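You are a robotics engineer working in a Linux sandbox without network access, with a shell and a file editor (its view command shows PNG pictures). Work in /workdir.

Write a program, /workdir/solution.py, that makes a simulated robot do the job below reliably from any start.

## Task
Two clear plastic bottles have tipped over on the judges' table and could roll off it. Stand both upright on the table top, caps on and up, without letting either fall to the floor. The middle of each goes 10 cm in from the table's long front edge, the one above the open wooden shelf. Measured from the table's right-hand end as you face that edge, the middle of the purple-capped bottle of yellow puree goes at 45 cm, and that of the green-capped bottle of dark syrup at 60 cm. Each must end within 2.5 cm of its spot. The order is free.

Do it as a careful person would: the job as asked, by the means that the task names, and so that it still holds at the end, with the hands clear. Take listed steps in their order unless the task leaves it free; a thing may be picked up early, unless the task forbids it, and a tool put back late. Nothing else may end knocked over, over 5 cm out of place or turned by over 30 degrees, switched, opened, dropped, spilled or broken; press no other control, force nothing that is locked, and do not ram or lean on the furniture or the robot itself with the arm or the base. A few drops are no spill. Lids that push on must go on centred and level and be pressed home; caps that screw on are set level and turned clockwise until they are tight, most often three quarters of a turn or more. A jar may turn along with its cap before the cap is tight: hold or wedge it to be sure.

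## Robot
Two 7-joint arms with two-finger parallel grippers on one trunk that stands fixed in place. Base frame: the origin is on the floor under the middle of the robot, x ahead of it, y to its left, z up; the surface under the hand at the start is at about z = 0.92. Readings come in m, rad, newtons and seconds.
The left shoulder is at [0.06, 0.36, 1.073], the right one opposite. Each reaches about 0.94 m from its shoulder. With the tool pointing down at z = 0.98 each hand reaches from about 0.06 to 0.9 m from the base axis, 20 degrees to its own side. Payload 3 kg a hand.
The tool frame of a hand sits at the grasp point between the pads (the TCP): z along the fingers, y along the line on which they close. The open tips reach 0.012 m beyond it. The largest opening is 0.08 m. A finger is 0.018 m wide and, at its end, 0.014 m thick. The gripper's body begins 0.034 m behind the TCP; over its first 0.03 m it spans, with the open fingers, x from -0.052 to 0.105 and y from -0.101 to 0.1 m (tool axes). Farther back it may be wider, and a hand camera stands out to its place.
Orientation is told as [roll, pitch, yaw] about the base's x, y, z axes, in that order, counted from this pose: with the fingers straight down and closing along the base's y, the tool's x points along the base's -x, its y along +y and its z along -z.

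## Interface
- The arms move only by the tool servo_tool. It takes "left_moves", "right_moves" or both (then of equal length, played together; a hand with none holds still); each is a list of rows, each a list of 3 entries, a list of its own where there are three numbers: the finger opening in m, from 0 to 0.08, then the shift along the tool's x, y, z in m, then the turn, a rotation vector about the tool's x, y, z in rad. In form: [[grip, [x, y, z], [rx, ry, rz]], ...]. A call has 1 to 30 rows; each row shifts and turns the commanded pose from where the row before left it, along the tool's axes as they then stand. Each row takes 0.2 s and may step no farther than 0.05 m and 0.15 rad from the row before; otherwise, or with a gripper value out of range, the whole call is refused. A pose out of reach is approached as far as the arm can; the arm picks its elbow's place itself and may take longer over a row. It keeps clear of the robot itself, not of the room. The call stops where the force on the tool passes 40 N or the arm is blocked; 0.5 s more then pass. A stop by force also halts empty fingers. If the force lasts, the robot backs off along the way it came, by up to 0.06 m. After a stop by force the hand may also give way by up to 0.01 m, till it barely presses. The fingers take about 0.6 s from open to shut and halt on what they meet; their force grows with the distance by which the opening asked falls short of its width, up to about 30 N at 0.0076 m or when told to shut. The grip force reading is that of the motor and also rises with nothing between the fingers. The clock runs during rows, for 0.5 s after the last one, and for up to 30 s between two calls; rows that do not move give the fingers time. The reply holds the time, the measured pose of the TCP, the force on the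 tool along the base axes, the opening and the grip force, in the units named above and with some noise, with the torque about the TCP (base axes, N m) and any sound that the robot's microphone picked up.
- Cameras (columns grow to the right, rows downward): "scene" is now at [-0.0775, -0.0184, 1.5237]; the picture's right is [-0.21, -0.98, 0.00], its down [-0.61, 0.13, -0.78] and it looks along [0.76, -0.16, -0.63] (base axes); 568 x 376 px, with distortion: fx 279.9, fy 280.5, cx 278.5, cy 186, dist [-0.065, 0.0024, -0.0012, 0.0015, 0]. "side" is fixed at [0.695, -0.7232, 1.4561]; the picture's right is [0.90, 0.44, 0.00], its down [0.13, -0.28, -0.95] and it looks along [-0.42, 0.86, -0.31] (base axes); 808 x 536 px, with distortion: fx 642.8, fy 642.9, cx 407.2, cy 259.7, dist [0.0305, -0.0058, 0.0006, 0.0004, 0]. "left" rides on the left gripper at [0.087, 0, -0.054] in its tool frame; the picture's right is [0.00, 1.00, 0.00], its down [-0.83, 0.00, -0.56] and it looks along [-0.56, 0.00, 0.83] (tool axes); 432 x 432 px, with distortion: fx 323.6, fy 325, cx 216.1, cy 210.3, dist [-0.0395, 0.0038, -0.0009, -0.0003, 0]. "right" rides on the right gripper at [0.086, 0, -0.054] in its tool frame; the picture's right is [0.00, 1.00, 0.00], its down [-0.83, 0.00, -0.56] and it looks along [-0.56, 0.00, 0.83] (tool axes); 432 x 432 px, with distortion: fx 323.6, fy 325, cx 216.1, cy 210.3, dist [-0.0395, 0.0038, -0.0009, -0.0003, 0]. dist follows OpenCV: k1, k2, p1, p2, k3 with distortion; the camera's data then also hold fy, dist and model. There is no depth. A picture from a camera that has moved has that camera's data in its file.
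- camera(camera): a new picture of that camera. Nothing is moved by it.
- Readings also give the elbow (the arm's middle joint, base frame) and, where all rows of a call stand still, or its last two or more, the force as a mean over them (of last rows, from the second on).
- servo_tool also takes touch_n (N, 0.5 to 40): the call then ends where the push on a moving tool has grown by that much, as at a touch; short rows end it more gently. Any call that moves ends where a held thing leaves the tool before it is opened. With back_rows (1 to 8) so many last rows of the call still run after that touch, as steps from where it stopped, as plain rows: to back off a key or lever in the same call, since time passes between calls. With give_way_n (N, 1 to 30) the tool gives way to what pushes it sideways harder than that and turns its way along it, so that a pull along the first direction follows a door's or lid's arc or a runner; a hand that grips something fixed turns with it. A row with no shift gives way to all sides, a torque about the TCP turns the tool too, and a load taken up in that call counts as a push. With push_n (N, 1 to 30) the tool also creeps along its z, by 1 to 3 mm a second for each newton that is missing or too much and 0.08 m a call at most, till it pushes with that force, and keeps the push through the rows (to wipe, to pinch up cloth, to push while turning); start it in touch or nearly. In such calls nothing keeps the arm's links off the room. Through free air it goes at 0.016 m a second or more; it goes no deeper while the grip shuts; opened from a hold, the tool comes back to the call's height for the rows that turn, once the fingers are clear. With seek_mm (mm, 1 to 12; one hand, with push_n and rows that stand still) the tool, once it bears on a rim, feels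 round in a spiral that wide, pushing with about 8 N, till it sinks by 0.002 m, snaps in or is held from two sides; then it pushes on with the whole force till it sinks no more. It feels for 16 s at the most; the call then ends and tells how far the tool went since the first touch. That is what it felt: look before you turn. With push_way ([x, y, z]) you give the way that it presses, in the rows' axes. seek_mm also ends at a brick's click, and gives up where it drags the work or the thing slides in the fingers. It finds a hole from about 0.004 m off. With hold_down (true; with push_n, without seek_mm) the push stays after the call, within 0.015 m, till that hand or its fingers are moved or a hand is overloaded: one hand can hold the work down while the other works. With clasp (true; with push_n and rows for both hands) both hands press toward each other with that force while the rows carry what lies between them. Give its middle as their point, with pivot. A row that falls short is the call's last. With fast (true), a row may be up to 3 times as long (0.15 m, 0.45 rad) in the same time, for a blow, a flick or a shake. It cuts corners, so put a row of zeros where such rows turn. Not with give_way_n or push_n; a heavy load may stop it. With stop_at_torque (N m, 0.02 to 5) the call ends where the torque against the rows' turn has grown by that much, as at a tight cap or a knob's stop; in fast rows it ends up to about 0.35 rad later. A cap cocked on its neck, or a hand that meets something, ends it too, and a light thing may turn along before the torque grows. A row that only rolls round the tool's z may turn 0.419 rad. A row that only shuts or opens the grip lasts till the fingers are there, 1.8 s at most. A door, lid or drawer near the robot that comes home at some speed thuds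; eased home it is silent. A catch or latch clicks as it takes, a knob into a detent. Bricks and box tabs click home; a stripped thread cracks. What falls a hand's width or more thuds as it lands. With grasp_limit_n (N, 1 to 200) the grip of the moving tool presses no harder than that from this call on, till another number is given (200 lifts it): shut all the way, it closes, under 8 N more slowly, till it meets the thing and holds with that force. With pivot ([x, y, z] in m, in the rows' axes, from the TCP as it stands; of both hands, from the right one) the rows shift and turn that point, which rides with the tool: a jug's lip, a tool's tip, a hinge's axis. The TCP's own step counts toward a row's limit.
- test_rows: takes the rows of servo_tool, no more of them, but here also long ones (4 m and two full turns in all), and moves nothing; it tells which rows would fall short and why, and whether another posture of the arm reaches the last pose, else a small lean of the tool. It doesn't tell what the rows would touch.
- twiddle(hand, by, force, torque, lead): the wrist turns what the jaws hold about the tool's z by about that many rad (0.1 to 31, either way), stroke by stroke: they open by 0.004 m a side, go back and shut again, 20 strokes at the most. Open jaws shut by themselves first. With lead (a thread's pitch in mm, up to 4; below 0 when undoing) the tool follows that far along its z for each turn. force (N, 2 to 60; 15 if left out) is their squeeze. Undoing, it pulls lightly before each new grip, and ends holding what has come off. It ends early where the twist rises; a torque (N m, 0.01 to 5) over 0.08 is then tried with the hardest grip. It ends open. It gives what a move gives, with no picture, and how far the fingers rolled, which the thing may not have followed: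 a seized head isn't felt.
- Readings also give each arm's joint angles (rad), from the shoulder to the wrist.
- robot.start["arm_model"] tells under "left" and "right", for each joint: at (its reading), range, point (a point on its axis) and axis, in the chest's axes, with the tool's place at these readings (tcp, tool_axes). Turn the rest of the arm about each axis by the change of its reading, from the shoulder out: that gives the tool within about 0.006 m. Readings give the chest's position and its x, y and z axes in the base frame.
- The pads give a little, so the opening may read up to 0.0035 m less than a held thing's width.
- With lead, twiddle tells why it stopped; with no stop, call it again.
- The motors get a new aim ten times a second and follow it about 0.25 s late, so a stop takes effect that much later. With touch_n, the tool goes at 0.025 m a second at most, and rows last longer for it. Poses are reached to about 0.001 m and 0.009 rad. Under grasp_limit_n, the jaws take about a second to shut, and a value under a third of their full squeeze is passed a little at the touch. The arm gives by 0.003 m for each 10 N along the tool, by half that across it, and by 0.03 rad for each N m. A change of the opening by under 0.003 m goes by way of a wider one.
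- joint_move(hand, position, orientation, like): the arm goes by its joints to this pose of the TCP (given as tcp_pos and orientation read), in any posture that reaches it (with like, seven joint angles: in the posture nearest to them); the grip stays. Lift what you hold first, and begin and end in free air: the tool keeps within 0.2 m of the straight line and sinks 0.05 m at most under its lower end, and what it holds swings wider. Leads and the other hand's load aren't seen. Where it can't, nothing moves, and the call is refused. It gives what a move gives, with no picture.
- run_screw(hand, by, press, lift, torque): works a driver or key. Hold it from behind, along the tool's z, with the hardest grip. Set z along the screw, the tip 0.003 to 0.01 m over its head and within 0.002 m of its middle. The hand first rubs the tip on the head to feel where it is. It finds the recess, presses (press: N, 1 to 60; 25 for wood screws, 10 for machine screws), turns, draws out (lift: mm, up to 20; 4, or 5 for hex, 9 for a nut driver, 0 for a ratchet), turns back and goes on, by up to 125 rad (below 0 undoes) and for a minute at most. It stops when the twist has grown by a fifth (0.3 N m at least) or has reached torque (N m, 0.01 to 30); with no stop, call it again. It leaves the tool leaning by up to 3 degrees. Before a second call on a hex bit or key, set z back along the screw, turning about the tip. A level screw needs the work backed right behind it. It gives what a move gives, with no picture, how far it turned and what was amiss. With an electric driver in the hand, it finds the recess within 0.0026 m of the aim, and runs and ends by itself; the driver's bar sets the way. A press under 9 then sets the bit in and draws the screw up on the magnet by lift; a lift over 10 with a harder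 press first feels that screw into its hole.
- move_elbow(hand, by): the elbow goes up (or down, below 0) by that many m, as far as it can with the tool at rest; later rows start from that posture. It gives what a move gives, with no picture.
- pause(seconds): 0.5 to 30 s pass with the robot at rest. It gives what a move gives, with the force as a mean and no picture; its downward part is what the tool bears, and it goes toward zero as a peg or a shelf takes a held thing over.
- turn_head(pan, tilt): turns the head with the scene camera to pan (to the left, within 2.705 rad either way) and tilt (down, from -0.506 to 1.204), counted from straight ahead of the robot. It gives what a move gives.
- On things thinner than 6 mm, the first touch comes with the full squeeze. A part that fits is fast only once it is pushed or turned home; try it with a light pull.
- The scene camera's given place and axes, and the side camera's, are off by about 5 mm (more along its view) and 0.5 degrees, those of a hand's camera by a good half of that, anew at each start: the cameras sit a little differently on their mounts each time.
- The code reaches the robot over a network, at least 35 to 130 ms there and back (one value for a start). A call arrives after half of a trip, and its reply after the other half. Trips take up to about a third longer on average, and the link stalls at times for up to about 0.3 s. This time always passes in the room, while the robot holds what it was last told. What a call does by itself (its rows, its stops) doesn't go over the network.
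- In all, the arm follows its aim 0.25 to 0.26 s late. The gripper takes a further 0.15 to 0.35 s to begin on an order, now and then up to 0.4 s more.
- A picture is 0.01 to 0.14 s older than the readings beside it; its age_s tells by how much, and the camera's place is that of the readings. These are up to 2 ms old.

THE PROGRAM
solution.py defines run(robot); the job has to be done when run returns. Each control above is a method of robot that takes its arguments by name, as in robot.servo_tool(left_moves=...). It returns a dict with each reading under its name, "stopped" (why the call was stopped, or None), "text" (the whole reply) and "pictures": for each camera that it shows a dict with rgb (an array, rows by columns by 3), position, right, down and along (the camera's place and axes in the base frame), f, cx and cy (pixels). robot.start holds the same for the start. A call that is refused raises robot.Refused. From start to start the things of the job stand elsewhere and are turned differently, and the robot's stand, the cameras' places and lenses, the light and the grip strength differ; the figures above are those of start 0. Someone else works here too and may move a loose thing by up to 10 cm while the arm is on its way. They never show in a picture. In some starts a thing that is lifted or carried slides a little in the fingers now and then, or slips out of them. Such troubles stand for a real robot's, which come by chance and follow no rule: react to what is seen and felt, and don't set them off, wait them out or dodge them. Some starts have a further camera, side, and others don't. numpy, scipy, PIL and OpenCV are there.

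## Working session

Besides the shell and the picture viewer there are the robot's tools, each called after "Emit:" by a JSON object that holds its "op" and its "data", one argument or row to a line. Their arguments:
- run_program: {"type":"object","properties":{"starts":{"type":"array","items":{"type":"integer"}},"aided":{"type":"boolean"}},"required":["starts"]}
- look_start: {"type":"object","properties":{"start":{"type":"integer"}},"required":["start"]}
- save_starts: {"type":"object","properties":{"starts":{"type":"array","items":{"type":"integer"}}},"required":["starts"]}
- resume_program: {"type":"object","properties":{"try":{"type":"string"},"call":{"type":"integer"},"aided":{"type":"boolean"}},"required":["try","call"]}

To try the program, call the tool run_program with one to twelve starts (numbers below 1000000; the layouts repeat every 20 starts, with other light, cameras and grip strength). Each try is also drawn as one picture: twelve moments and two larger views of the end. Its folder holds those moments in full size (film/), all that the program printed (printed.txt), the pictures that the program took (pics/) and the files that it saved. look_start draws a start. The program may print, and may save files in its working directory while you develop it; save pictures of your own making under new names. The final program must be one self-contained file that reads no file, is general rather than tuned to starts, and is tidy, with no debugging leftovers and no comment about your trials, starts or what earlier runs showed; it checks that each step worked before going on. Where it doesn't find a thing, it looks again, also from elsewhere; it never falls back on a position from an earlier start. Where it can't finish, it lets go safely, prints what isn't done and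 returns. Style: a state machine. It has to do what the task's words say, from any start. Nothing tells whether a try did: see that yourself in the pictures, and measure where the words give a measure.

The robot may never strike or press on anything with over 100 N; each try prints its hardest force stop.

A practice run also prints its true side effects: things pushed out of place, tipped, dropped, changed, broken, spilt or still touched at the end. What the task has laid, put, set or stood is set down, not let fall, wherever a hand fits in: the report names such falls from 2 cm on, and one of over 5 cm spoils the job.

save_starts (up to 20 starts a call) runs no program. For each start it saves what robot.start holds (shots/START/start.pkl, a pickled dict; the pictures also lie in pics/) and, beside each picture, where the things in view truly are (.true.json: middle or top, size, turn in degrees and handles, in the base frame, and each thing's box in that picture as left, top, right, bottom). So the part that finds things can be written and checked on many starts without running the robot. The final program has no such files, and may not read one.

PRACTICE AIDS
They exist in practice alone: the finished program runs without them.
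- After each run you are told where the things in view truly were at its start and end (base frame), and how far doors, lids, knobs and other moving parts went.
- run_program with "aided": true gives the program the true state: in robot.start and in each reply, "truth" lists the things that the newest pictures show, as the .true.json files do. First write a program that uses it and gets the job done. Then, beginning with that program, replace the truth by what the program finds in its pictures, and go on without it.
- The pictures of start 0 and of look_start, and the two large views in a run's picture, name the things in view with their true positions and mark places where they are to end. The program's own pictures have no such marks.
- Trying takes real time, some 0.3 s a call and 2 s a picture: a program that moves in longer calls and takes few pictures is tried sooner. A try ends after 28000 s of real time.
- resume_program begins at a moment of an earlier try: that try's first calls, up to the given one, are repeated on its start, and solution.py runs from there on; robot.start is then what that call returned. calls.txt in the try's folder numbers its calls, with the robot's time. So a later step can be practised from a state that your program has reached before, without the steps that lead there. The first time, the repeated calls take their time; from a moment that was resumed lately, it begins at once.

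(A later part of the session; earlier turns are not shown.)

```bash
cd /workdir/dev; wc -l main.py; cat mk.sh; sed -n 1,480p main.py
```

```text
960 main.py
#!/bin/bash
cd /workdir/dev; cat main.py "$@" > ../solution.py; python3 -c "import ast;ast.parse(open('../solution.py').read())"
"""Stands two tipped-over bottles upright on their spots on the table.

The right hand's camera measures the table's corner; the left hand does the work. Every round
begins with a fresh look at both bottles and carries out one move, so a bottle that was moved,
slipped or came to stand off its spot is simply taken up again.
"""
from dataclasses import dataclass, replace
from enum import Enum, auto
from itertools import islice, product

import cv2
import numpy as np
from scipy import ndimage, optimize
from scipy.spatial.transform import Rotation

UP = np.array([0.0, 0.0, 1.0])
FINGERS_DOWN = np.diag([-1.0, 1.0, -1.0])

# The job, by cap colour and in working order. Places on the table are given as "along" (from
# the right-hand end) and "inward" (from the front edge).
NAMES = {"purple": "puree bottle", "green": "syrup bottle"}
SPOTS = {"purple": (0.45, 0.10), "green": (0.60, 0.10)}
GOOD_MISS, FAIR_MISS = 0.012, 0.019
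MAX_ROUNDS = 16

# The table: the arm works low only over the free strip along the front edge.
TABLE_Z = 0.92
FREE_DEPTH = 0.27
CLUTTER_TOP = TABLE_Z + 0.35
TRAVEL_HEIGHT = 0.28
LANE = 0.12

# Where the hand looks from: along, inward, height and turn. The first is its home.
LOOKOUTS = [(0.62, 0.0, 0.41, 0.0), (0.80, 0.0, 0.41, 0.0), (0.55, 0.0, 0.33, -0.7),
            (0.68, 0.08, 0.38, 0.0), (0.92, -0.02, 0.41, 0.5)]

# The bottles; heights are counted from the foot.
RADIUS = 0.029
LENGTH = 0.171
PROFILE = np.array([[0.0, 0.029], [0.108, 0.029], [0.144, 0.015], [0.157, 0.018]])
FILLED_TO = 0.095
RING_AT = 0.151
CAP_FROM = 0.154
CAP_MIDDLE = 0.163
CAP_RADIUS = 0.0178

# The working arm: palm and camera as boxes in tool axes, and an elbow-up posture to start from.
PALM_BOXES = [[[-0.045, -0.101, -0.110], [0.045, 0.101, -0.034]],
              [[0.045, -0.035, -0.110], [0.105, 0.035, -0.034]]]
FINGER_THICKNESS = 0.015
WRIST_RADIUS = 0.05
FOREARM_RADIUS = 0.065
ELBOW_UP = [0.65, -0.25, 0.45, 1.65, 0.1, 1.72, 1.1]
MIDDLE_HEADING = np.radians(108.0)
LEVEL_HEADINGS = np.radians([270.0, 262.0, 254.0, 280.0])
TOP_HEADINGS = np.radians([180.0, 150.0, 210.0])
OPEN = 0.08
WAIST = 0.075
CARRY_HEIGHT = 0.016


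def level(heading):
    return np.stack([np.cos(heading), np.sin(heading), np.zeros_like(heading)], axis=-1)


def unit(vectors):
    return vectors / (np.linalg.norm(vectors, axis=-1, keepdims=True) + 1e-12)


def ramp(values, low, high):
    return np.clip((values - low) / (high - low), 0.0, 1.0)


def nearest_turn(angle, near, period=2 * np.pi):
    return angle + period * np.round((near - angle) / period)


# ---------------------------------------------------------------- Things and poses

@dataclass
class Table:
    """The table top: a point of its front edge (its right-hand end, if seen) and its turn."""
    corner: np.ndarray
    yaw: float
    end_seen: bool

    def point(self, along, inward, height=0.0):
        return (self.corner + np.multiply.outer(along, level(self.yaw + np.pi / 2))
                + np.multiply.outer(inward, level(self.yaw)) + height * UP)

    def along(self, points):
        return (points - self.corner) @ level(self.yaw + np.pi / 2)

    def inward(self, points):
        return (points - self.corner) @ level(self.yaw)


@dataclass
class Bottle:
    """Where a bottle is: the middle of its foot, and the way from there to its cap."""
    foot: np.ndarray
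    axis: np.ndarray

    @classmethod
    def through(cls, point, height, axis):
        return cls(point - height * axis, axis)

    @property
    def standing(self):
        return self.axis[2] > 0.7

    @property
    def heading(self):
        return np.arctan2(self.axis[1], self.axis[0])

    def point(self, height):
        return self.foot + np.multiply.outer(height, self.axis)

    def offset_from(self, other):
        """How far its foot or its cap is from that of another pose, at most."""
        ends = np.array([0.0, LENGTH])
        return np.linalg.norm(self.point(ends) - other.point(ends), axis=1).max()

    def spheres(self, nudge=0.0):
        """Centres and radii that fill it; less the nudge if it lies and so can roll aside."""
        heights = np.linspace(0.015, PROFILE[-1, 0], 12)
        return self.point(heights), np.interp(heights, *PROFILE.T) - (0.0 if self.standing else nudge)


@dataclass
class Pose:
    """A tool pose with a level closing line. With no lift the fingers point down and the
    camera's side toward the heading; with a quarter turn of lift the fingers point that way."""
    position: np.ndarray
    heading: float
    lift: float = 0.0

    @property
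    def axes(self):
        ch, sh, cl, sl = np.cos(self.heading), np.sin(self.heading), np.cos(self.lift), np.sin(self.lift)
        return np.array([[ch * cl, sh, ch * sl], [sh * cl, -ch, sh * sl], [sl, 0.0, -cl]])

    def raised(self, height):
        return replace(self, position=self.position + height * UP)

    def backed(self, distance, toward_camera=0.0):
        return replace(self, position=self.position + self.axes @ [toward_camera, 0.0, -distance])

    def is_near(self, other):
        return np.linalg.norm(self.position - other.position) < 0.01 and abs(self.heading - other.heading) < 0.1

    def in_tool(self, bottle):
        return Bottle((bottle.foot - self.position) @ self.axes, bottle.axis @ self.axes)

    def in_base(self, held):
        return Bottle(self.position + self.axes @ held.foot, self.axes @ held.axis)


def subdivide(route, step, turn):
    """The poses that lead from the first of a route to its last, in small steps."""
    for start, end in zip(route, route[1:]):
        shift, swing, tilt = end.position - start.position, end.heading - start.heading, end.lift - start.lift
        count = int(np.ceil(max(np.linalg.norm(shift) / step, np.hypot(swing, tilt) / turn) - 1e-6))
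        for share in np.linspace(0, 1, count + 1)[1:]:
            yield Pose(start.position + share * shift, start.heading + share * swing, start.lift + share * tilt)


# ---------------------------------------------------------------- Seeing

class View:
    """A picture with its camera: projection, and colour measures that ignore the cast."""

    def __init__(self, picture):
        self.origin = np.array(picture["position"], float)
        self.axes = np.array([picture["right"], picture["down"], picture["along"]], float)
        self.focal = np.array([picture["f"], picture.get("fy", picture["f"])])
        self.centre = np.array([picture["cx"], picture["cy"]])
        self.dist = np.array(picture.get("dist", np.zeros(5)), float)
        rgb = cv2.GaussianBlur(np.asarray(picture["rgb"], np.float32), (0, 0), 0.7)
        self.size = np.array(rgb.shape[1::-1])
        peak = rgb.max(axis=2)
        greys = rgb[(rgb.min(axis=2) > 0.65 * peak) & (peak > 35) & (peak < 235)]
        grey = np.median(greys, axis=0) if len(greys) > 500 else np.full(3, 100.0)
        self.rgb = (rgb / grey).astype(np.float32)
        red, green, blue = np.moveaxis(self.rgb, 2, 0)
        self.bright = self.rgb.max(axis=2)
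        scale = self.bright + 0.1
        self.tints = {
            "purple": (np.minimum(red, blue) - green) / scale,
            "purplish": (0.7 * (red + blue) - 1.4 * green) / scale + 0.015,
            "green": (green - np.maximum(red, blue)) / scale,
            "yellow": (np.minimum(red, green) - blue) / scale,
            "wood": np.minimum(red - blue, 2.5 * (red - green)) / scale,
        }

    def mask(self, tint):
        return ramp(self.tints[tint], 0.10, 0.24)

    def project(self, points):
        """Pixels of points in the base frame; NaN for those that the lens can't see."""
        local = (points - self.origin) @ self.axes.T
        depth = np.where(local[..., 2] > 0.005, local[..., 2], np.nan)
        x, y = local[..., 0] / depth, local[..., 1] / depth
        k1, k2, p1, p2, k3 = self.dist
        r2 = x * x + y * y
        gain = np.where(r2 < 3.0, 1 + r2 * (k1 + r2 * (k2 + r2 * k3)), np.nan)
        u = x * gain + 2 * p1 * x * y + p2 * (r2 + 2 * x * x)
        v = y * gain + p1 * (r2 + 2 * y * y) + 2 * p2 * x * y
        return np.stack([u, v], axis=-1) * self.focal + self.centre

    def at_height(self, pixel, z):
        """The point at height z that a pixel shows, or None."""
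        flat = ((pixel - self.centre) / self.focal).reshape(1, 1, 2)
        ray = unit(np.append(cv2.undistortPoints(flat, np.eye(3), self.dist), 1.0) @ self.axes)
        reach = (z - self.origin[2]) / ray[2] if ray[2] < -0.1 else -1.0
        return self.origin + reach * ray if reach > 0.03 else None

    def sample(self, image, points):
        """The image at these points of the base frame; NaN outside the picture."""
        pixels = np.nan_to_num(self.project(points), nan=-9.0)
        layers = [ndimage.map_coordinates(layer, [pixels[..., 1], pixels[..., 0]], order=1, cval=np.nan)
                  for layer in np.moveaxis(np.atleast_3d(image), 2, 0)]
        return layers[0] if image.ndim == 2 else np.stack(layers, axis=-1)


def take_picture(robot, camera):
    return View(robot.camera(camera=camera)["pictures"][camera])


def find_table(view, depth):
    """The line, up to this depth ahead, where the wooden rim meets the grey top, or None."""
    xs = view.origin[0] + np.arange(-0.02, depth, 0.001)
    ys = view.origin[1] + np.arange(-1.0, 0.6, 0.004)
    grid = np.stack([*np.meshgrid(xs, ys), np.full((len(ys), len(xs)), TABLE_Z)], axis=-1)
    wood = view.sample(view.tints["wood"], grid)
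    top = (np.abs(wood) < 0.15) & (view.sample(view.bright, grid) > 0.5)
    wood = np.nan_to_num(wood)
    step = np.roll(wood, 3, axis=1) - np.roll(wood, -3, axis=1)
    top_behind = np.roll(ndimage.uniform_filter1d(top.astype(float), 24, axis=1), -18, axis=1)
    peaks = (step == ndimage.maximum_filter1d(step, 15, axis=1)) & (step > 0.13) & (top_behind > 0.8)
    points = grid[:, 3:-30][peaks[:, 3:-30]]
    if len(points) < 30:
        return None
    lines = []
    for yaw in np.radians(np.arange(-25, 25.1, 0.5)):
        inward = points @ level(yaw)
        near = np.abs(inward[:, None] - inward[::3]) < 0.003
        lines.append(points[near[:, near.sum(axis=0).argmax()]])
    points = max(lines, key=len)
    if len(points) < 30:
        return None
    slope, offset = np.polyfit(points[:, 1], points[:, 0], 1)
    right = points[:, 1].min()
    table = Table(np.array([offset + slope * right, right, TABLE_Z]), -np.arctan(slope), False)

    # The rim truly ends only where the top gives way to the floor beside it.
    along = np.arange(-0.03, 0.03, 0.001)
    strip = view.sample(view.rgb, table.point(along[:, None], np.arange(0.01, 0.10, 0.003)))
    beyond = view.sample(view.tints["wood"], table.point(np.arange(-0.05, -0.012, 0.002), -0.003))
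    if np.isnan(strip).any() or np.isnan(beyond).any() or beyond.max() > 0.15:
        return table
    hue = np.median(strip / (strip.sum(axis=2, keepdims=True) + 1e-6), axis=1)
    change = np.linalg.norm(hue[6:] - hue[:-6], axis=1)
    end = along[3 + change.argmax()]
    if change.max() < 0.008 or abs(end) > 0.012:
        return table
    return Table(table.point(end, 0.0), table.yaw, True)


def depth_within(outline, pixels):
    """How far inside the hull of an outline each of these pixels lies."""
    hull = cv2.convexHull(outline.astype(np.float32))[:, 0]
    inward = unit((np.roll(hull, -1, axis=0) - hull)[:, ::-1] * [-1, 1])
    return (pixels @ inward.T - (hull * inward).sum(axis=1)).min(axis=2)


def cap_match(view, mask, bottle):
    """Overlap (0 to 1) of the coloured pixels near the cap with the cap's expected outline."""
    first = unit(np.cross(bottle.axis, [0.3, 0.2, 0.6]))
    angles = np.linspace(0, 2 * np.pi, 32, endpoint=False)[:, None]
    circle = np.cos(angles) * first + np.sin(angles) * np.cross(bottle.axis, first)

    def outline(*rims):
        return view.project(np.vstack([bottle.point(height) + radius * circle for height, radius in rims]))

    cap = outline((CAP_FROM, CAP_RADIUS), (LENGTH, CAP_RADIUS))
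    if not ((cap >= 0) & (cap <= view.size - 1)).all():
        return 0.0
    width = np.ptp(cap, axis=0).max()
    low = np.maximum(cap.min(axis=0) - 0.3 * width, 0).astype(int)
    high = np.minimum(cap.max(axis=0) + 0.3 * width + 1, view.size).astype(int)
    pixels = np.stack(np.meshgrid(np.arange(low[0], high[0]), np.arange(low[1], high[1])), axis=-1)
    depth = depth_within(cap, pixels)
    inside = ramp(depth, -0.5, 0.5)
    seen = mask[low[1]:high[1], low[0]:high[0]] * (depth > -0.25 * width)
    if (view.origin - bottle.point(CAP_FROM)) @ bottle.axis < 0:
        shoulder = outline(PROFILE[1], (CAP_FROM, PROFILE[2, 1]))
        uncovered = depth_within(shoulder, pixels) < 0 if np.isfinite(shoulder).all() else 1.0
        inside, seen = inside * uncovered, seen * uncovered
    common = (inside * seen).sum()
    return float(common / (inside.sum() + seen.sum() - common + 1e-9))


def body_match(view, likeness, cap, axes):
    """For each axis, how well the filled part of a bottle behind this cap stands out."""
    heights = np.linspace(0.012, FILLED_TO if axes[0, 2] > 0.7 else 0.140, 33)
    radii = np.interp(heights, *PROFILE.T)[:, None]
    spine = cap + (heights - CAP_MIDDLE)[:, None] * axes[:, None]
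    side = unit(np.cross(axes[:, None], spine - view.origin))

    def strip(image, offset):
        return view.sample(image, spine + offset * side)

    inner = [strip(likeness, share * radii) for share in (-0.8, -0.4, 0.0, 0.4, 0.8)]
    outer = [strip(likeness, sign * (radii + gap)) for sign in (-1, 1) for gap in (0.003, 0.008)]
    stands_out = np.nan_to_num(np.mean(inner, axis=0) - np.mean(outer, axis=0)).mean(axis=1)
    sharp = 0.0
    for sign in (-1, 1):
        within, beside = (strip(view.rgb, sign * (radii + gap)) for gap in (-0.003, 0.001))
        step = np.linalg.norm(within - beside, axis=-1) / np.linalg.norm(within + beside + 0.2, axis=-1)
        sharp = sharp + np.nan_to_num(np.minimum(step / 0.25, 1.0)).mean(axis=1) / 2
    return 0.6 * stands_out + 0.4 * sharp


def bottle_fits(view, table, colour):
    """Scored poses, lying and standing, for every patch of this cap colour."""
    mask = view.mask(colour)
    filling = view.mask("yellow") if colour == "purple" else ramp(view.bright, 0.8, 0.5)
    likeness = np.maximum.reduce([mask, filling, ramp(view.rgb.min(axis=2), 1.3, 1.7)])

    def refined(guess):
        def moved(change):
            axis = UP if guess.standing else level(guess.heading + 10 * change[2])
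            return Bottle.through(guess.point(CAP_MIDDLE) + [*change[:2], 0.0], CAP_MIDDLE, axis)

        def misfit(change):
            bottle = moved(change)
            body = body_match(view, likeness, bottle.point(CAP_MIDDLE), bottle.axis[None])[0]
            return -0.6 * cap_match(view, mask, bottle) - 0.4 * body

        simplex = np.vstack([np.zeros(3), 0.003 * np.eye(3)])
        result = optimize.minimize(misfit, simplex[0], method="Nelder-Mead",
                                   options={"initial_simplex": simplex, "xatol": 2e-4, "fatol": 2e-3})
        return -result.fun, moved(result.x)

    patches, count = ndimage.label(ndimage.binary_opening(mask > 0.5, np.ones((3, 3))))
    stances = ((CAP_MIDDLE, UP[None]), (RADIUS, level(np.radians(np.arange(0, 360, 3.0)))))
    for index, (height, axes) in product(range(1, count + 1), stances):
        cap = view.at_height(np.argwhere(patches == index).mean(axis=0)[::-1], TABLE_Z + height)
        if cap is None or not (-0.1 < table.inward(cap) < 0.45 and table.along(cap) > -0.1):
            continue
        guess = Bottle.through(cap, CAP_MIDDLE, axes[body_match(view, likeness, cap, axes).argmax()])
        if cap_match(view, mask, guess) > 0.15:
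            yield refined(guess)


def find_bottle(view, table, colour):
    """The pose of the bottle with this cap colour, or None."""
    score, bottle = max(bottle_fits(view, table, colour), key=lambda fit: fit[0], default=(0.0, None))
    return bottle if score > 0.6 else None


def neck_shift(view, colour, expected):
    """From close by: how far the cap and its ring are from where they are expected (along the
    bottle, sideways, toward the camera), or None if they aren't there."""
    toward = view.origin - expected.point(RING_AT)
    toward -= (toward @ expected.axis) * expected.axis
    frame = np.array([expected.axis, unit(np.cross(expected.axis, toward)), unit(toward)])
    flank = np.arccos(CAP_RADIUS / max(np.linalg.norm(toward), 2 * CAP_RADIUS))

    def arc(rises, radius, angles):
        return [[RING_AT + rise, radius * np.sin(angle), radius * np.cos(angle)]
                for rise, angle in product(rises, angles)]

    front, flanks = np.radians(np.linspace(-45, 45, 6)), [-flank, flank]
    on_cap, on_ring, below_ring = [0.0058], [-0.0003, 0.0], [-0.002, -0.0045]
    coloured = arc([0.0], 0.0169, front) + arc(on_cap, 0.0167, flanks) + arc(on_ring, 0.0162, flanks)
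    plain = arc(below_ring, 0.0178, front[::2]) + arc(on_cap, 0.0189, flanks) + arc(on_ring, 0.0184, flanks)
    steps = np.meshgrid(np.arange(-30, 16.0), np.arange(-16, 17.0), np.arange(-16, 11.0, 2))
    shifts = 0.001 * np.stack(steps, axis=-1).reshape(-1, 1, 3)
    mask = view.mask("purplish" if colour == "purple" else colour)  # the ring mirrors the puree
    hits, misses = (np.nan_to_num(view.sample(mask, expected.foot + (shifts + points) @ frame), nan=0.5)
                    for points in (coloured, plain))
    scores = hits.mean(axis=1) - misses.mean(axis=1)
    return shifts[scores > scores.max() - 0.05].mean(axis=(0, 1)) if scores.max() > 0.6 else None


# ---------------------------------------------------------------- Planning

@dataclass(frozen=True)
class Grip:
    """A way to hold a bottle: how far from its foot, its width there, the opening, the force, and
    how far a finger may nudge the other bottle."""
    height: float
    width: float
    opening: float
    force: float
    nudge: float = 0.0

    def pose(self, bottle, heading):
        """The tool round the bottle: level round a standing body, else from above."""
        if not bottle.standing:
            heading = nearest_turn(bottle.heading, heading, np.pi)
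        lift = np.pi / 2 if bottle.standing and self is BY_BODY else 0.0
        return Pose(bottle.point(self.height), heading, lift).backed(0.002)

    def hand_boxes(self):
        sides = (self.opening / 2, -self.opening / 2 - FINGER_THICKNESS)
        fingers = [[[-0.009, y, -0.034], [0.009, y + FINGER_THICKNESS, 0.012]] for y in sides]
        return np.array(fingers + PALM_BOXES)


# A lying bottle is taken by its body, lightly, so that it comes off the pads. Where the hand
# doesn't fit round that, it is first drawn out by its cap or its foot, or a finger wedges the two
# bottles apart. A standing bottle is shifted by its top.
BY_BODY = Grip(WAIST, 2 * RADIUS, OPEN, 14.0)
BY_CAP = Grip(CAP_MIDDLE, 2 * CAP_RADIUS, 0.05, 22.0)
BY_FOOT = Grip(0.022, 2 * RADIUS, OPEN, 14.0)
BY_WEDGING = Grip(WAIST, 2 * RADIUS, 0.07, 14.0, nudge=0.015)
BY_TOP = Grip(CAP_MIDDLE, 2 * CAP_RADIUS, 0.065, 14.0)


def way_out(grip):
    """From a grip: a little back, just clear of the bottle, over it, and up to travel height."""
    share = np.clip(grip.lift / (np.pi / 2), 0.0, 1.0)
    over = grip.backed(0.12 - 0.05 * share, 0.04 + 0.08 * share)
    high = Pose(np.append(over.position[:2], TABLE_Z + TRAVEL_HEIGHT), grip.heading - grip.lift / 3, grip.lift / 3)
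    return [grip.backed(0.014), grip.backed(0.055, 0.025), over, high]


@dataclass
class Move:
    """One bottle taken from start to end. A lying one is turned in the lane, at turn_at."""
    table: Table
    colour: str
    start: Bottle
    end: Bottle
    grip: Grip
    pick_heading: float
    place_heading: float
    turn_at: float

    @property
    def pick(self):
        return self.grip.pose(self.start, self.pick_heading)

    @property
    def place(self):
        return self.grip.pose(self.end, self.place_heading)

    @property
    def held(self):
        return self.pick.in_tool(self.start)

    @property
    def neck_in_view(self):
        return self.grip.height == WAIST and self.held.axis[0] > 0

    def legs(self):
        """The carry, in legs that each end with the bottle fit to be set down."""
        lifted, above = self.pick.raised(CARRY_HEIGHT), self.place.raised(CARRY_HEIGHT)
        if self.start.standing:
            return [[lifted, above]]
        waist = self.held.point(WAIST)

        def in_lane(heading, lift):
            height = WAIST * np.sin(lift) + RADIUS * np.cos(lift) + CARRY_HEIGHT
            pose = Pose(self.table.point(self.turn_at, LANE, height), heading, lift)
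            return replace(pose, position=pose.position - pose.axes @ waist)

        if self.end.standing:
            # The swing comes before most of the tilt, which keeps the wrist over the free strip.
            late_swing = np.clip(above.heading - lifted.heading, -np.pi / 3, np.pi / 3)
            turn = [in_lane(above.heading - late_swing * ramp(lift, 0.9, 0.0), lift)
                    for lift in np.linspace(0, np.pi / 2, 6)]
        else:
            turn = [in_lane(heading, 0.0) for heading in np.linspace(lifted.heading, above.heading, 6)]
        return [[lifted, in_lane(lifted.heading, 0.0)], turn, [above]]

    def route(self):
```

```bash
cd /workdir/dev; sed -n 480,1100p main.py
```

```text
    def route(self):
        """All of it: the way in, the carry and the way out."""
        carry = [self.pick, *sum(self.legs(), []), self.place]
        return way_out(self.pick)[::-1] + [self.pick], carry, [self.place] + way_out(self.place)


class ArmModel:
    """Foresees the postures in which the arm follows a route: it moves its joints the least."""

    def __init__(self, start, side):
        model = start["arm_model"][side]
        chest, chest_axes = np.array(start["chest position"]), np.array(start["chest axes"])
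        self.angles = np.array(model["at"])
        self.low, self.high = np.array(model["range"]).T
        self.points = chest + np.array(model["point"]) @ chest_axes
        self.joint_axes = unit(np.array(model["axis"]) @ chest_axes)
        self.tcp = chest + np.array(model["tcp"]) @ chest_axes
        self.tool_axes = (np.array(model["tool_axes"]) @ chest_axes).T

    def place(self, angles):
        """The TCP, the tool's axes, and each joint's point and axis."""
        turns = Rotation.from_rotvec(self.joint_axes * (angles - self.angles)[:, None]).as_matrix()
        turned, shift, points, axes = np.eye(3), np.zeros(3), [], []
        for point, axis, turn in zip(self.points, self.joint_axes, turns):
            points.append(turned @ point + shift)
            axes.append(turned @ axis)
            turned = turned @ turn
            shift = points[-1] - turned @ point
        return turned @ self.tcp + shift, turned @ self.tool_axes, np.array(points), np.array(axes)

    def follow(self, angles, route):
        """Points along the forearm and the joints' whole travel, or None near a joint's limit."""
        forearm, travel = [], 0.0
        for pose in subdivide(route, 0.02, 0.06):
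            tcp, tool_axes, points, axes = self.place(angles)
            jacobian = np.hstack([np.cross(axes, tcp - points), axes]).T
            error = np.append(pose.position - tcp, Rotation.from_matrix(pose.axes @ tool_axes.T).as_rotvec())
            change = np.linalg.lstsq(jacobian, error, rcond=None)[0]
            angles, travel = angles + change, travel + np.linalg.norm(change)
            if np.abs(change).max() > 0.45 or np.minimum(angles - self.low, self.high - angles).min() < 0.04:
                return None
            forearm.append(np.linspace(points[4], points[3], 6))
        return np.array(forearm), travel


class Planner:
    """Finds a move that takes a bottle to its spot, or else one that makes room for that."""

    def __init__(self, table, hand):
        self.table = table
        self.hand = hand
        self.tried_picks = []  # since the last good grip; none is tried more than twice

    def next_move(self, bottles, colour):
        spot = Bottle(self.table.point(*SPOTS[colour]), UP)
        move = self.best(bottles, colour, spot, BY_BODY)
        for grip, (mover, parked) in product((BY_BODY, BY_CAP, BY_WEDGING), self.parking_places(bottles)):
            if move is not None:
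                break
            if (any(self.options(bottles, mover, parked, grip))
                    and any(self.options({**bottles, mover: parked}, colour, spot, BY_BODY, 0.015))):
                move = self.best(bottles, mover, parked, grip)
        return move or self.draw_forward(bottles, colour)

    def draw_forward(self, bottles, colour):
        """A move that only brings a bottle lying at the back of the strip into the lane."""
        bottle = bottles[colour]
        too_deep = self.table.inward(bottle.point(WAIST)) - LANE
        if bottle.standing or too_deep < 0.015:
            return None
        drawn = replace(bottle, foot=bottle.foot - (too_deep + 0.01) * level(self.table.yaw))
        return self.best(bottles, colour, drawn, BY_FOOT)

    def best(self, bottles, colour, end, grip):
        ranked = sorted(self.options(bottles, colour, end, grip), key=lambda option: option[0])
        return next((move for _, move in ranked if self.hand.can_reach(sum(move.route(), []))), None)

    def parking_places(self, bottles):
        """Other places on the strip, nearest first; a lying bottle is laid so it can't roll off."""
        places = []
        for colour, bottle in bottles.items():
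            for along, inward in product(SPOTS[colour][0] + np.arange(-0.05, 0.4, 0.05), (LANE, 0.165)):
                below = self.table.point(along, inward)
                lying = Bottle.through(below + RADIUS * UP, WAIST, level(self.table.yaw + np.pi))
                parked = Bottle(below, UP) if bottle.standing else lying
                places.append((parked.offset_from(bottle), colour, parked))
        return [place[1:] for place in sorted(places, key=lambda place: place[0]) if place[0] > 0.03]

    def moves(self, colour, start, end, grip):
        def in_line(bottle, flip=0.0):
            return nearest_turn(bottle.heading + flip, MIDDLE_HEADING)

        first, last = (self.table.along(bottle.point(WAIST)) for bottle in (start, end))
        if start.standing:
            grip, ways = BY_TOP, [(heading, heading, first) for heading in self.table.yaw + TOP_HEADINGS]
        elif end.standing:
            turn_places = [first, last, last + 0.06, last + 0.12, last + 0.2]
            ways = product([in_line(start)], self.table.yaw + LEVEL_HEADINGS, turn_places)
        else:
            ways = [(in_line(start, flip), in_line(end, flip), turn_at)
                    for turn_at in (last, first) for flip in (0.0, np.pi)]
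        for way in ways:
            move = Move(self.table, colour, start, end, grip, *way)
            if sum(move.pick.is_near(pose) for pose in self.tried_picks) < 2:
                yield move

    def options(self, bottles, colour, end, grip, least_gap=0.004):
        """The moves to this end that touch nothing; short, smooth and roomy ones cost the least."""
        others = [bottle.spheres(grip.nudge) for other, bottle in bottles.items() if other != colour]
        for move in self.moves(colour, bottles[colour], end, grip):
            gap = self.hand_gap(move, others)
            if gap < least_gap:
                continue
            arm = self.hand.model.follow(self.hand.reading("joint angles"), sum(move.route(), [self.hand.pose]))
            if arm is None:
                continue
            forearm, travel = arm
            gap = min(gap, self.gap(forearm, FOREARM_RADIUS, others))
            if gap >= least_gap and forearm[..., 2].min() > TABLE_Z + FOREARM_RADIUS + 0.03:
                yield 0.1 * travel + 10 * max(0.0, 0.05 - gap), move

    def gap(self, points, radii, others, clutter=True):
        """The least gap from spheres to the other bottles; below zero if they leave the strip."""
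        behind = np.minimum(self.table.inward(points) - FREE_DEPTH, CLUTTER_TOP - points[..., 2]) + radii
        if clutter and behind.max() > 0:
            return -behind.max()
        gaps = [(np.linalg.norm(points[..., None, :] - centres, axis=-1) - sizes).min(axis=-1) - radii
                for centres, sizes in others]
        return np.min(gaps, initial=np.inf)

    def hand_gap(self, move, others):
        """The least gap that the hand, its wrist and its load keep during a move."""
        way_in, carry, way_back = (list(subdivide(part, 0.025, 0.2)) for part in move.route())
        positions = np.array([pose.position for pose in way_in + carry + way_back])[:, None]
        axes = np.array([pose.axes for pose in way_in + carry + way_back])

        def in_base(points):
            return positions + np.asarray(points) @ axes.transpose(0, 2, 1)

        boxes = move.grip.hand_boxes()
        load, load_radii = move.held.spheres()
        gaps = [
            self.gap(in_base([corner for box in boxes for corner in product(*box.T)]), 0.0, others),
            self.gap(in_base([[0.0, 0.0, -depth] for depth in (0.13, 0.17, 0.21)]), WRIST_RADIUS, others),
            self.gap(in_base(load)[len(way_in):-len(way_back)], load_radii - 0.006, others, clutter=False),
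        ]
        for centres, sizes in others:
            local = ((centres - positions) @ axes)[:, :, None]
            outside = np.maximum(np.maximum(boxes[:, 0] - local, local - boxes[:, 1]), 0.0)
            gaps.append((np.linalg.norm(outside, axis=3) - sizes[:, None]).min())
        return min(gaps)


# ---------------------------------------------------------------- Moving

class Hand:
    """One arm, with the pose and the opening that it was last told."""

    def __init__(self, robot, side):
        self.robot = robot
        self.side = side
        self.model = ArmModel(robot.start, side)
        self.reply = robot.start
        self.opening = OPEN
        self.pose = Pose(np.zeros(3), np.pi)
        self.take_over_reading()

    def reading(self, name):
        return np.array(self.reply[f"{self.side}_{name}"])

    def holds(self, width):
        return self.opening == 0.0 and abs(self.reading("opening") - width) < 0.008

    def take_over_reading(self):
        turned = Rotation.from_euler("xyz", self.reading("orientation")).as_matrix()
        self.axes = axes = turned @ FINGERS_DOWN
        heading = nearest_turn(np.arctan2(axes[0, 1], -axes[1, 1]), self.pose.heading)
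        self.pose = Pose(self.reading("tcp_pos"), heading, np.arctan2(axes[2, 0], -axes[2, 2]))

    def rows(self, poses):
        position, axes = self.pose.position, self.axes
        for pose in poses:
            turn = Rotation.from_matrix(axes.T @ pose.axes).as_rotvec()
            yield [self.opening, ((pose.position - position) @ axes).tolist(), turn.tolist()]
            position, axes = pose.position, pose.axes

    def servo(self, rows, **options):
        self.reply = self.robot.servo_tool(**{f"{self.side}_moves": list(rows)}, **options)
        return self.reply["stopped"] is None

    def can_reach(self, route):
        rows = list(self.rows(subdivide([self.pose, *route], 1.0, 1.0)))
        try:
            verdict = self.robot.test_rows(**{f"{self.side}_moves": rows[:30]})["text"]
        except self.robot.Refused:
            return False
        return "every row is in reach" in verdict

    def move(self, *route, step=0.03, turn=0.1, **options):
        """Goes through these poses; tells whether it got to the last without being stopped."""
        poses = subdivide([self.pose, *route], step, turn)
        while batch := list(islice(poses, 30)):
            arrived = self.servo(self.rows(batch), **options)
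            if not arrived or np.linalg.norm(self.reading("tcp_pos") - batch[-1].position) > 0.015:
                self.take_over_reading()
                return False
            self.pose, self.axes = batch[-1], batch[-1].axes
        return True

    def straighten(self):
        """Takes the elbow-up posture at the present pose, as the elbow drifts from move to move."""
        orientation = Rotation.from_matrix(self.axes @ FINGERS_DOWN).as_euler("xyz")
        try:
            self.reply = self.robot.joint_move(hand=self.side, position=self.pose.position.tolist(),
                                               orientation=orientation.tolist(), like=ELBOW_UP)
        except self.robot.Refused:
            self.reply = self.robot.move_elbow(hand=self.side, by=0.2)
        self.take_over_reading()

    def fingers(self, opening, **options):
        self.opening = opening
        self.servo([[opening, [0, 0, 0], [0, 0, 0]]], **options)

    def rest(self):
        self.reply = self.robot.pause(seconds=0.5)
        self.take_over_reading()

    def load(self):
        """The weight that the tool bears."""
        self.rest()
        return -self.reading("mean force")[2]

    def look(self):
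        self.rest()
        return take_picture(self.robot, self.side)


# ---------------------------------------------------------------- The job

class State(Enum):
    SURVEY = auto()
    LOOK = auto()
    PLAN = auto()
    APPROACH = auto()
    GRASP = auto()
    CARRY = auto()
    SET_DOWN = auto()
    RELEASE = auto()
    WITHDRAW = auto()
    FINISH = auto()


class Job:
    """The state machine: each state is a method that returns the next state."""

    def __init__(self, robot):
        self.robot = robot
        self.hand = Hand(robot, "left")
        self.scout = Hand(robot, "right")
        self.table = None
        self.planner = None
        self.bottles = {}
        self.move = None
        self.neck_when_gripped = None
        self.leave_from = None
        self.rounds = 0
        self.times_stood = dict.fromkeys(SPOTS, 0)

    def run(self):
        state = State.SURVEY
        while state is not None:
            state = getattr(self, state.name.lower())()

    def survey(self):
        """Follows the table's front edge to the right, up to its corner."""
        edge = self.rough_edge()
        if edge is None:
            return State.FINISH
        spot, first_sighting = self.scout.pose.position, None
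        for height in (0.35, 0.35, 0.35, 0.42, 0.30, 0.42, 0.30):
            self.scout.move(Pose(edge.point(edge.along(spot), 0.0, height), edge.yaw + np.pi))
            seen = find_table(self.scout.look(), 0.25)
            if seen is None or abs(edge.inward(seen.corner)) > 0.05:
                spot = edge.point(edge.along(spot) + 0.1, 0.0)
                continue
            if first_sighting is None:
                first_sighting = seen.point(seen.along(spot), 0.0)
            if seen.end_seen:
                run = first_sighting - seen.corner
                self.table = replace(seen, yaw=np.arctan2(-run[0], run[1])) if run[1] > 0.25 else seen
                self.planner = Planner(self.table, self.hand)
                self.scout.move(Pose(self.table.point(-0.05, 0.05, 0.40), edge.yaw + np.pi))
                return State.LOOK
            edge, spot = seen, seen.point(-0.08, 0.0)
        return State.FINISH

    def rough_edge(self):
        edge = find_table(View(self.robot.start["pictures"]["scene"]), 0.75)
        for pan, tilt in ((0.0, 0.85), (0.35, 0.85), (-0.35, 0.85), (0.0, 0.6)):
            if edge is None:
                self.robot.turn_head(pan=pan, tilt=tilt)
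                edge = find_table(take_picture(self.robot, "scene"), 0.75)
        return edge

    def look(self):
        """Finds both bottles afresh, from as many lookouts as that takes, and ends at home."""
        lookouts = [Pose(self.table.point(*place), self.table.yaw + np.pi + turn) for *place, turn in LOOKOUTS]
        self.bottles = {}
        for lookout in lookouts:
            self.hand.move(lookout)
            self.bottles.update(self.bottles_in(self.hand.look()))
            if len(self.bottles) == len(SPOTS):
                break
        self.hand.move(lookouts[0])
        self.hand.straighten()
        return State.PLAN

    def bottles_in(self, view):
        found = {colour: find_bottle(view, self.table, colour) for colour in SPOTS}
        return {colour: bottle for colour, bottle in found.items() if bottle is not None}

    def miss(self, colour):
        """How far a bottle stands from its spot; endless if it lies or wasn't found."""
        bottle = self.bottles.get(colour)
        if bottle is None or not bottle.standing:
            return np.inf
        return np.linalg.norm(bottle.foot - self.table.point(*SPOTS[colour]))

    def plan(self):
        """Chooses the next move, for the first bottle that isn't on its spot and can be helped."""
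        self.rounds += 1
        for colour in SPOTS:
            allowed = GOOD_MISS if self.times_stood[colour] < 2 else FAIR_MISS
            if self.rounds <= MAX_ROUNDS and colour in self.bottles and self.miss(colour) > allowed:
                self.move = self.planner.next_move(self.bottles, colour)
                if self.move is not None:
                    self.planner.tried_picks.append(self.move.pick)
                    return State.APPROACH
        return State.FINISH

    def trouble(self, what, state):
        print(f"{NAMES[self.move.colour]}: {what}")
        return state

    def neck(self, bottle):
        """The neck's shift from that pose, or None; no shift if this grip can't see the neck."""
        if not self.move.neck_in_view:
            return np.zeros(3)
        return neck_shift(self.hand.look(), self.move.colour, bottle)

    def other_has_moved(self, seen):
        return any(bottle.standing == self.bottles[colour].standing
                   and np.linalg.norm(bottle.point(CAP_MIDDLE) - self.bottles[colour].point(CAP_MIDDLE)) > 0.035
                   for colour, bottle in seen.items() if colour != self.move.colour and colour in self.bottles)

    def approach(self):
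        """Puts the open fingers round the bottle, checking at each stage that it is still there."""
        move, hand = self.move, self.hand
        self.leave_from = move.pick
        *_, over, high = way_out(move.pick)
        hand.opening = move.grip.opening
        if not hand.move(high, over):
            return self.trouble("the way to it was blocked", State.WITHDRAW)
        seen = self.bottles_in(hand.look())
        if move.colour not in seen:
            return self.trouble("it is no longer there", State.WITHDRAW)
        if seen[move.colour].offset_from(move.start) > 0.02 or self.other_has_moved(seen):
            self.bottles.update(seen)
            hand.move(high)
            return self.trouble("things are not where they were", State.PLAN)
        move.start = seen[move.colour]
        self.leave_from = move.pick
        for pose in (way_out(move.pick)[1], move.pick):
            if not hand.move(pose, step=0.015, touch_n=5):
                return self.trouble("the hand met something", State.WITHDRAW)
            shift = self.neck(move.start)
            if shift is None or abs(shift[0]) > 0.016 or abs(shift[1]) > 0.008:
                return self.trouble("it is not between the fingers", State.WITHDRAW)
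        return State.GRASP

    def grasp(self):
        self.hand.fingers(0.0, grasp_limit_n=self.move.grip.force)
        self.neck_when_gripped = self.neck(self.move.start)
        if not self.hand.holds(self.move.grip.width) or self.neck_when_gripped is None:
            return self.trouble("the grip missed", State.WITHDRAW)
        self.planner.tried_picks.clear()
        return State.CARRY

    def carry(self):
        """Carries the bottle low over the table, and checks after each leg how it sits."""
        move, hand, sag = self.move, self.hand, 0.0
        for leg in move.legs():
            arrived = hand.move(*(pose.raised(sag) for pose in leg), step=0.012, turn=0.06)
            neck = self.neck(hand.pose.in_base(move.held))
            self.leave_from = hand.pose
            if not hand.holds(move.grip.width):
                return self.trouble("it slipped out", State.WITHDRAW)
            if not arrived:
                untilt = [pose for pose in leg[::-1] if pose.lift < hand.pose.lift - 0.05]
                hand.move(*untilt, step=0.012, turn=0.06, touch_n=5)
                return self.trouble("the carry was stopped", State.SET_DOWN)
            if neck is None or abs(neck[2] - self.neck_when_gripped[2]) > 0.008:
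                return self.trouble("it slid in the fingers", State.SET_DOWN)
            if self.other_has_moved(self.bottles_in(take_picture(self.robot, "scene"))):
                return self.trouble("the other bottle has moved", State.SET_DOWN)
            sag = max(0.0, self.neck_when_gripped[0] - neck[0]) * np.sin(hand.pose.lift)
        return State.SET_DOWN

    def set_down(self):
        """Lowers the bottle till the table bears it, or is touched twice at the same height."""
        hand = self.hand
        carried = hand.pose.in_base(self.move.held)
        lowest = carried.foot[2] - RADIUS * np.linalg.norm(carried.axis[:2])
        bottom = hand.pose.raised(TABLE_Z - lowest - (0.018 if carried.standing else 0.008))
        last_touch = np.inf
        for _ in range(4):
            touched = not hand.move(bottom, step=0.003, touch_n=3)
            borne = hand.load() < 1.2
            self.leave_from = hand.pose
            if not hand.holds(self.move.grip.width):
                return self.trouble("it slipped out", State.WITHDRAW)
            if borne or (touched and last_touch - hand.pose.position[2] < 0.002):
                return State.RELEASE
            last_touch = hand.pose.position[2] if touched else np.inf
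        return self.trouble("the table wasn't felt", State.RELEASE)

    def release(self):
        """Lets go in stages. A standing bottle that follows a finger is steadied and let go again."""
        rest = self.hand.pose
        bottle = rest.in_base(self.move.held)
        if not bottle.standing:
            return State.WITHDRAW
        self.times_stood[self.move.colour] += 1
        for _ in range(6):
            if self.comes_free(rest, bottle):
                return State.WITHDRAW
            self.hand.move(rest, step=0.003, touch_n=5)
            self.hand.fingers(0.0, grasp_limit_n=5)
        return self.trouble("it keeps following a finger", State.WITHDRAW)

    def comes_free(self, rest, bottle):
        grip, before = self.move.grip, self.neck(bottle)
        for opening, pose in ((grip.width + 0.010, rest), (grip.opening, way_out(rest)[0])):
            self.hand.fingers(opening)
            self.hand.move(pose, step=0.001)
            now = self.neck(bottle)
            if before is None or now is None:
                continue
            _, sideways, toward_hand = now - before
            if abs(sideways) > 0.0035 or toward_hand > 0.009:
                return False
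        return True

    def withdraw(self):
        """Opens, backs slowly away from the bottle, and rises."""
        hand = self.hand
        hand.fingers(self.move.grip.opening)
        for pose, step in zip(way_out(self.leave_from), (0.001, 0.005, 0.02, 0.03)):
            if pose.position[2] > hand.pose.position[2] - 0.003:
                hand.move(pose, step=step)
        hand.opening = OPEN
        return State.LOOK

    def finish(self):
        if self.table is None:
            print("Not done: the table's corner wasn't found, so neither bottle was moved.")
            return None
        for colour, name in NAMES.items():
            miss = self.miss(colour)
            if colour not in self.bottles:
                print(f"Not done: the {name} wasn't found.")
            elif miss == np.inf:
                print(f"Not done: the {name} is still lying.")
            else:
                verdict = "Done" if miss <= FAIR_MISS else "Not done"
                print(f"{verdict}: the {name} stands {1000 * miss:.0f} mm from its spot.")
        return None


def run(robot):
    Job(robot).run()
```

```bash
cd /workdir; ls runs | tail -30; cat dev/_scen.py; cat dev/scen.py; cat dev/harness.py; cat dev/trace.py
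```

```text
014_start9
015_start104
015_start1078
015_start1199
015_start1322
015_start1443
015_start228
015_start349
015_start470
015_start594
015_start715
015_start836
015_start957
016_start0
016_start1
016_start10
016_start2
016_start3
016_start5
016_start6
016_start7
017_start11
017_start12
017_start13
017_start14
017_start16
018_start11
018_start15
018_start17
018_start18
SCEN = {'0.4855_1.3836': "_lay(job,'purple',0.48,0.185,35,0.48)", '0.4727_1.3507': "_lay(job,'purple',0.50,0.20,50,0.50)", '0.4653_1.3853': "_lay(job,'purple',0.40,0.18,-35,0.45)", '0.4337_1.4285': "_lay(job,'green',0.80,0.12,95,0.85)"}
import sys,pickle
S={}
for a in sys.argv[1:]:
    n,code=a.split(':',1)
    d=pickle.load(open(f'/workdir/shots/{n}/start.pkl','rb'))
    S[str(round(d['left_tcp_pos'][0],4))+'_'+str(round(d['left_tcp_pos'][2],4))]=code
open('/workdir/dev/_scen.py','w').write('SCEN = '+repr(S)+'\n')


# ---- dev harness
import os as _os, json as _json
def _steps(job, state, until):
    while state is not None and state is not until:
        state = getattr(job, state.name.lower())()
    return state
def _lay(job, colour, along, inward, heading, turn_at=None):
    job.look(); t = job.table; st = job.bottles[colour]
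    end = Bottle.through(t.point(along, inward, RADIUS), WAIST, level(t.yaw + np.radians(heading)))
    mv = Move(t, colour, st, end, BY_BODY, nearest_turn(st.heading, np.pi), t.yaw + np.radians(heading), turn_at or along)
    if turn_at is None:
        mv.legs = lambda: [[mv.pick.raised(0.01), mv.place.raised(0.01)]]
    job.move = mv
    _steps(job, State.APPROACH, State.LOOK)
    _log('=== laid', colour, along, inward, heading)
def _drop(job, when):
    """open the fingers once when(pose, colour) holds during a carry"""
    hand = job.hand; move = hand.move; done = []
    def move2(*route, step=0.03, turn=0.1, **o):
        if not done and step == 0.012:
            poses = list(subdivide([hand.pose, *route], step, turn))
            for k, p in enumerate(poses):
                if when(p, job.move.colour, k):
                    done.append(1); move(*poses[:k + 1], step=1, turn=1)
                    job.robot.servo_tool(left_moves=[[0.08, [0, 0, 0], [0, 0, 0]]] * 6)
                    hand.opening = 0.08
                    if p.lift < 0.3 or p.lift > 1.4: move(p.backed(0.05), step=0.01)
                    hand.fingers(0.0); hand.take_over_reading()
                    _log('=== dropped at', p)
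                    return False
        return move(*route, step=step, turn=turn, **o)
    hand.move = move2
def _weak(job, when, force=1.0, rows=5):
    hand = job.hand; move = hand.move; done = []
    def move2(*route, step=0.03, turn=0.1, **o):
        if not done and step == 0.012:
            poses = list(subdivide([hand.pose, *route], step, turn))
            for k, p in enumerate(poses):
                if when(p, job.move.colour, k):
                    done.append(1); move(*poses[:k + 1], step=1, turn=1)
                    if force < 1:
                        r = job.robot.servo_tool(left_moves=[[force, [0, 0, 0], [0, 0, 0]]] * rows)
                    else:
                        r = job.robot.servo_tool(left_moves=[[0.0, [0, 0, 0], [0, 0, 0]]] * rows, grasp_limit_n=force)
                    _log('=== weak at', p, r['stopped'], r['left_opening'], r['left_gripper_force'])
                    job.robot.servo_tool(left_moves=[[0.0, [0, 0, 0], [0, 0, 0]]] * 2, grasp_limit_n=14)
                    return move(*poses[k + 1:], step=1, turn=1)
        return move(*route, step=step, turn=turn, **o)
    hand.move = move2
def _fake(job, colour, shift, turn=0.0):
    look = job.look; done = []
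    def look2():
        r = look()
        if not done and not job.bottles[colour].standing and (colour == 'purple' or job.times_stood['purple']):
            done.append(1); b = job.bottles[colour]
            job.bottles[colour] = Bottle.through(b.point(WAIST) + shift, WAIST, level(b.heading + turn))
        return r
    job.look = look2
def _hard(force):
    object.__setattr__(BY_BODY, 'force', force)
def _misplace(job, colour, spot):
    real = SPOTS[colour]; SPOTS[colour] = spot
    w = job.withdraw
    def w2():
        if job.times_stood[colour]: SPOTS[colour] = real
        return w()
    job.withdraw = w2
def _late_misplace(job, colour, spot):
    real = SPOTS[colour]; SPOTS[colour] = spot
    w = job.withdraw
    def w2():
        if all(job.times_stood.values()): SPOTS[colour] = real
        return w()
    job.withdraw = w2
def run(robot):
    global BY_BODY
    key = str(round(robot.start['left_tcp_pos'][0], 4)) + '_' + str(round(robot.start['left_tcp_pos'][2], 4))
    job = Job(robot); job.survey()
    todo = SCEN.get(key)
    print('scenario', key, todo)
    exec(todo or '', globals(), {'job': job})
    _steps(job, State.LOOK, None)


# ---- dev tracing
import time as _time
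def _log(*a):
    print(*a, file=open('log.txt', 'a'))
def _wrap(name):
    f = getattr(Job, name)
    def g(self):
        t = _time.process_time(); r = f(self); h = self.hand
        np.set_printoptions(precision=3, suppress=True, linewidth=200)
        _log(h.reply['time'], name, '->', r and r.name, 'cpu %.1f' % (_time.process_time() - t), h.pose.position, np.degrees([h.pose.heading, h.pose.lift]).round(), 'op', h.reading('opening'), 'elbow', h.reading('elbow'), 'q', h.reading('joint angles').round(2))
        if name == 'survey': _log('   ', self.table)
        if name == 'look': _log('   ', {c: (b.point(0.084), 'up' if b.standing else round(np.degrees(b.heading), 1)) for c, b in self.bottles.items()})
        if name == 'plan' and r is State.APPROACH:
            m = self.move; _log('   ', m.colour, 'end', m.end, np.degrees([m.pick_heading, m.place_heading]).round(), round(m.turn_at, 2), m.grip.height, 'gap %.3f' % Planner(self.table, h).hand_gap(m, [b.spheres() for c, b in self.bottles.items() if c != m.colour]))
        return r
    setattr(Job, name, g)
for _s in State: _wrap(_s.name.lower())
_neck = neck_shift
def neck_shift(*a):
    r = _neck(*a); _log('      neck', None if r is None else (r * 1000).round(1)); return r
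_fits = bottle_fits
def bottle_fits(v, t, c):
    r = list(_fits(v, t, c)); _log('      fits', c, sorted([(round(float(s), 2), 'U' if b.standing else 'L') for s, b in r])[::-1][:3]); return r
_servo = Hand.servo
def _servo2(self, rows, **o):
    r = _servo(self, rows, **o)
    heard = [x for x in self.reply['text'].split('\n') if 'heard' in x]
    if not r or heard: _log('      stop', self.reply['stopped'], heard, self.reading('force'), self.reading('tcp_pos'))
    return r
Hand.servo = _servo2
_reach = Hand.can_reach
def _reach2(self, route):
    r = _reach(self, route)
    if not r:
        rows = list(self.rows(subdivide([self.pose, *route], 1.0, 1.0)))
        _log('      unreachable', len(rows), self.robot.test_rows(**{f"{self.side}_moves": rows[:30]})['text'][:400].replace('\n', ' '))
    return r
Hand.can_reach = _reach2
_load = Hand.load
def _load2(self):
    r = _load(self); _log('      load', r); return r
Hand.load = _load2
_free = Job.comes_free
def _free2(self, *a):
    r = _free(self, *a)
    if not r: print('   (dev) clings')
    return r
Job.comes_free = _free2
```

```bash
cd /workdir; d=$(ls -d runs/*start17 | tail -1); echo $d; cat $d/printed.txt | head -80; ls $d/pics | head -60
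```

```text
runs/018_start17
scenario 0.4653_1.3853 _lay(job,'purple',0.40,0.18,-35,0.45)
puree bottle: it is no longer there
Done: the puree bottle stands 4 mm from its spot.
Done: the syrup bottle stands 5 mm from its spot.
000_left.json
000_left.png
000_right.json
000_right.png
000_scene.json
000_scene.png
000_side.json
000_side.png
003_right.json
003_right.png
007_right.json
007_right.png
012_left.json
012_left.png
019_left.json
019_left.png
023_left.json
023_left.png
027_left.json
027_left.png
030_left.json
030_left.png
034_left.json
034_left.png
035_scene.json
035_scene.png
042_left.json
042_left.png
043_scene.json
043_scene.png
046_left.json
046_left.png
047_scene.json
047_scene.png
064_left.json
064_left.png
072_left.json
072_left.png
079_left.json
079_left.png
087_left.json
087_left.png
093_scene.json
093_scene.png
097_scene.json
097_scene.png
098_scene.json
098_scene.png
113_left.json
113_left.png
120_left.json
120_left.png
123_left.json
123_left.png
127_left.json
127_left.png
130_left.json
130_left.png
133_left.json
133_left.png
```

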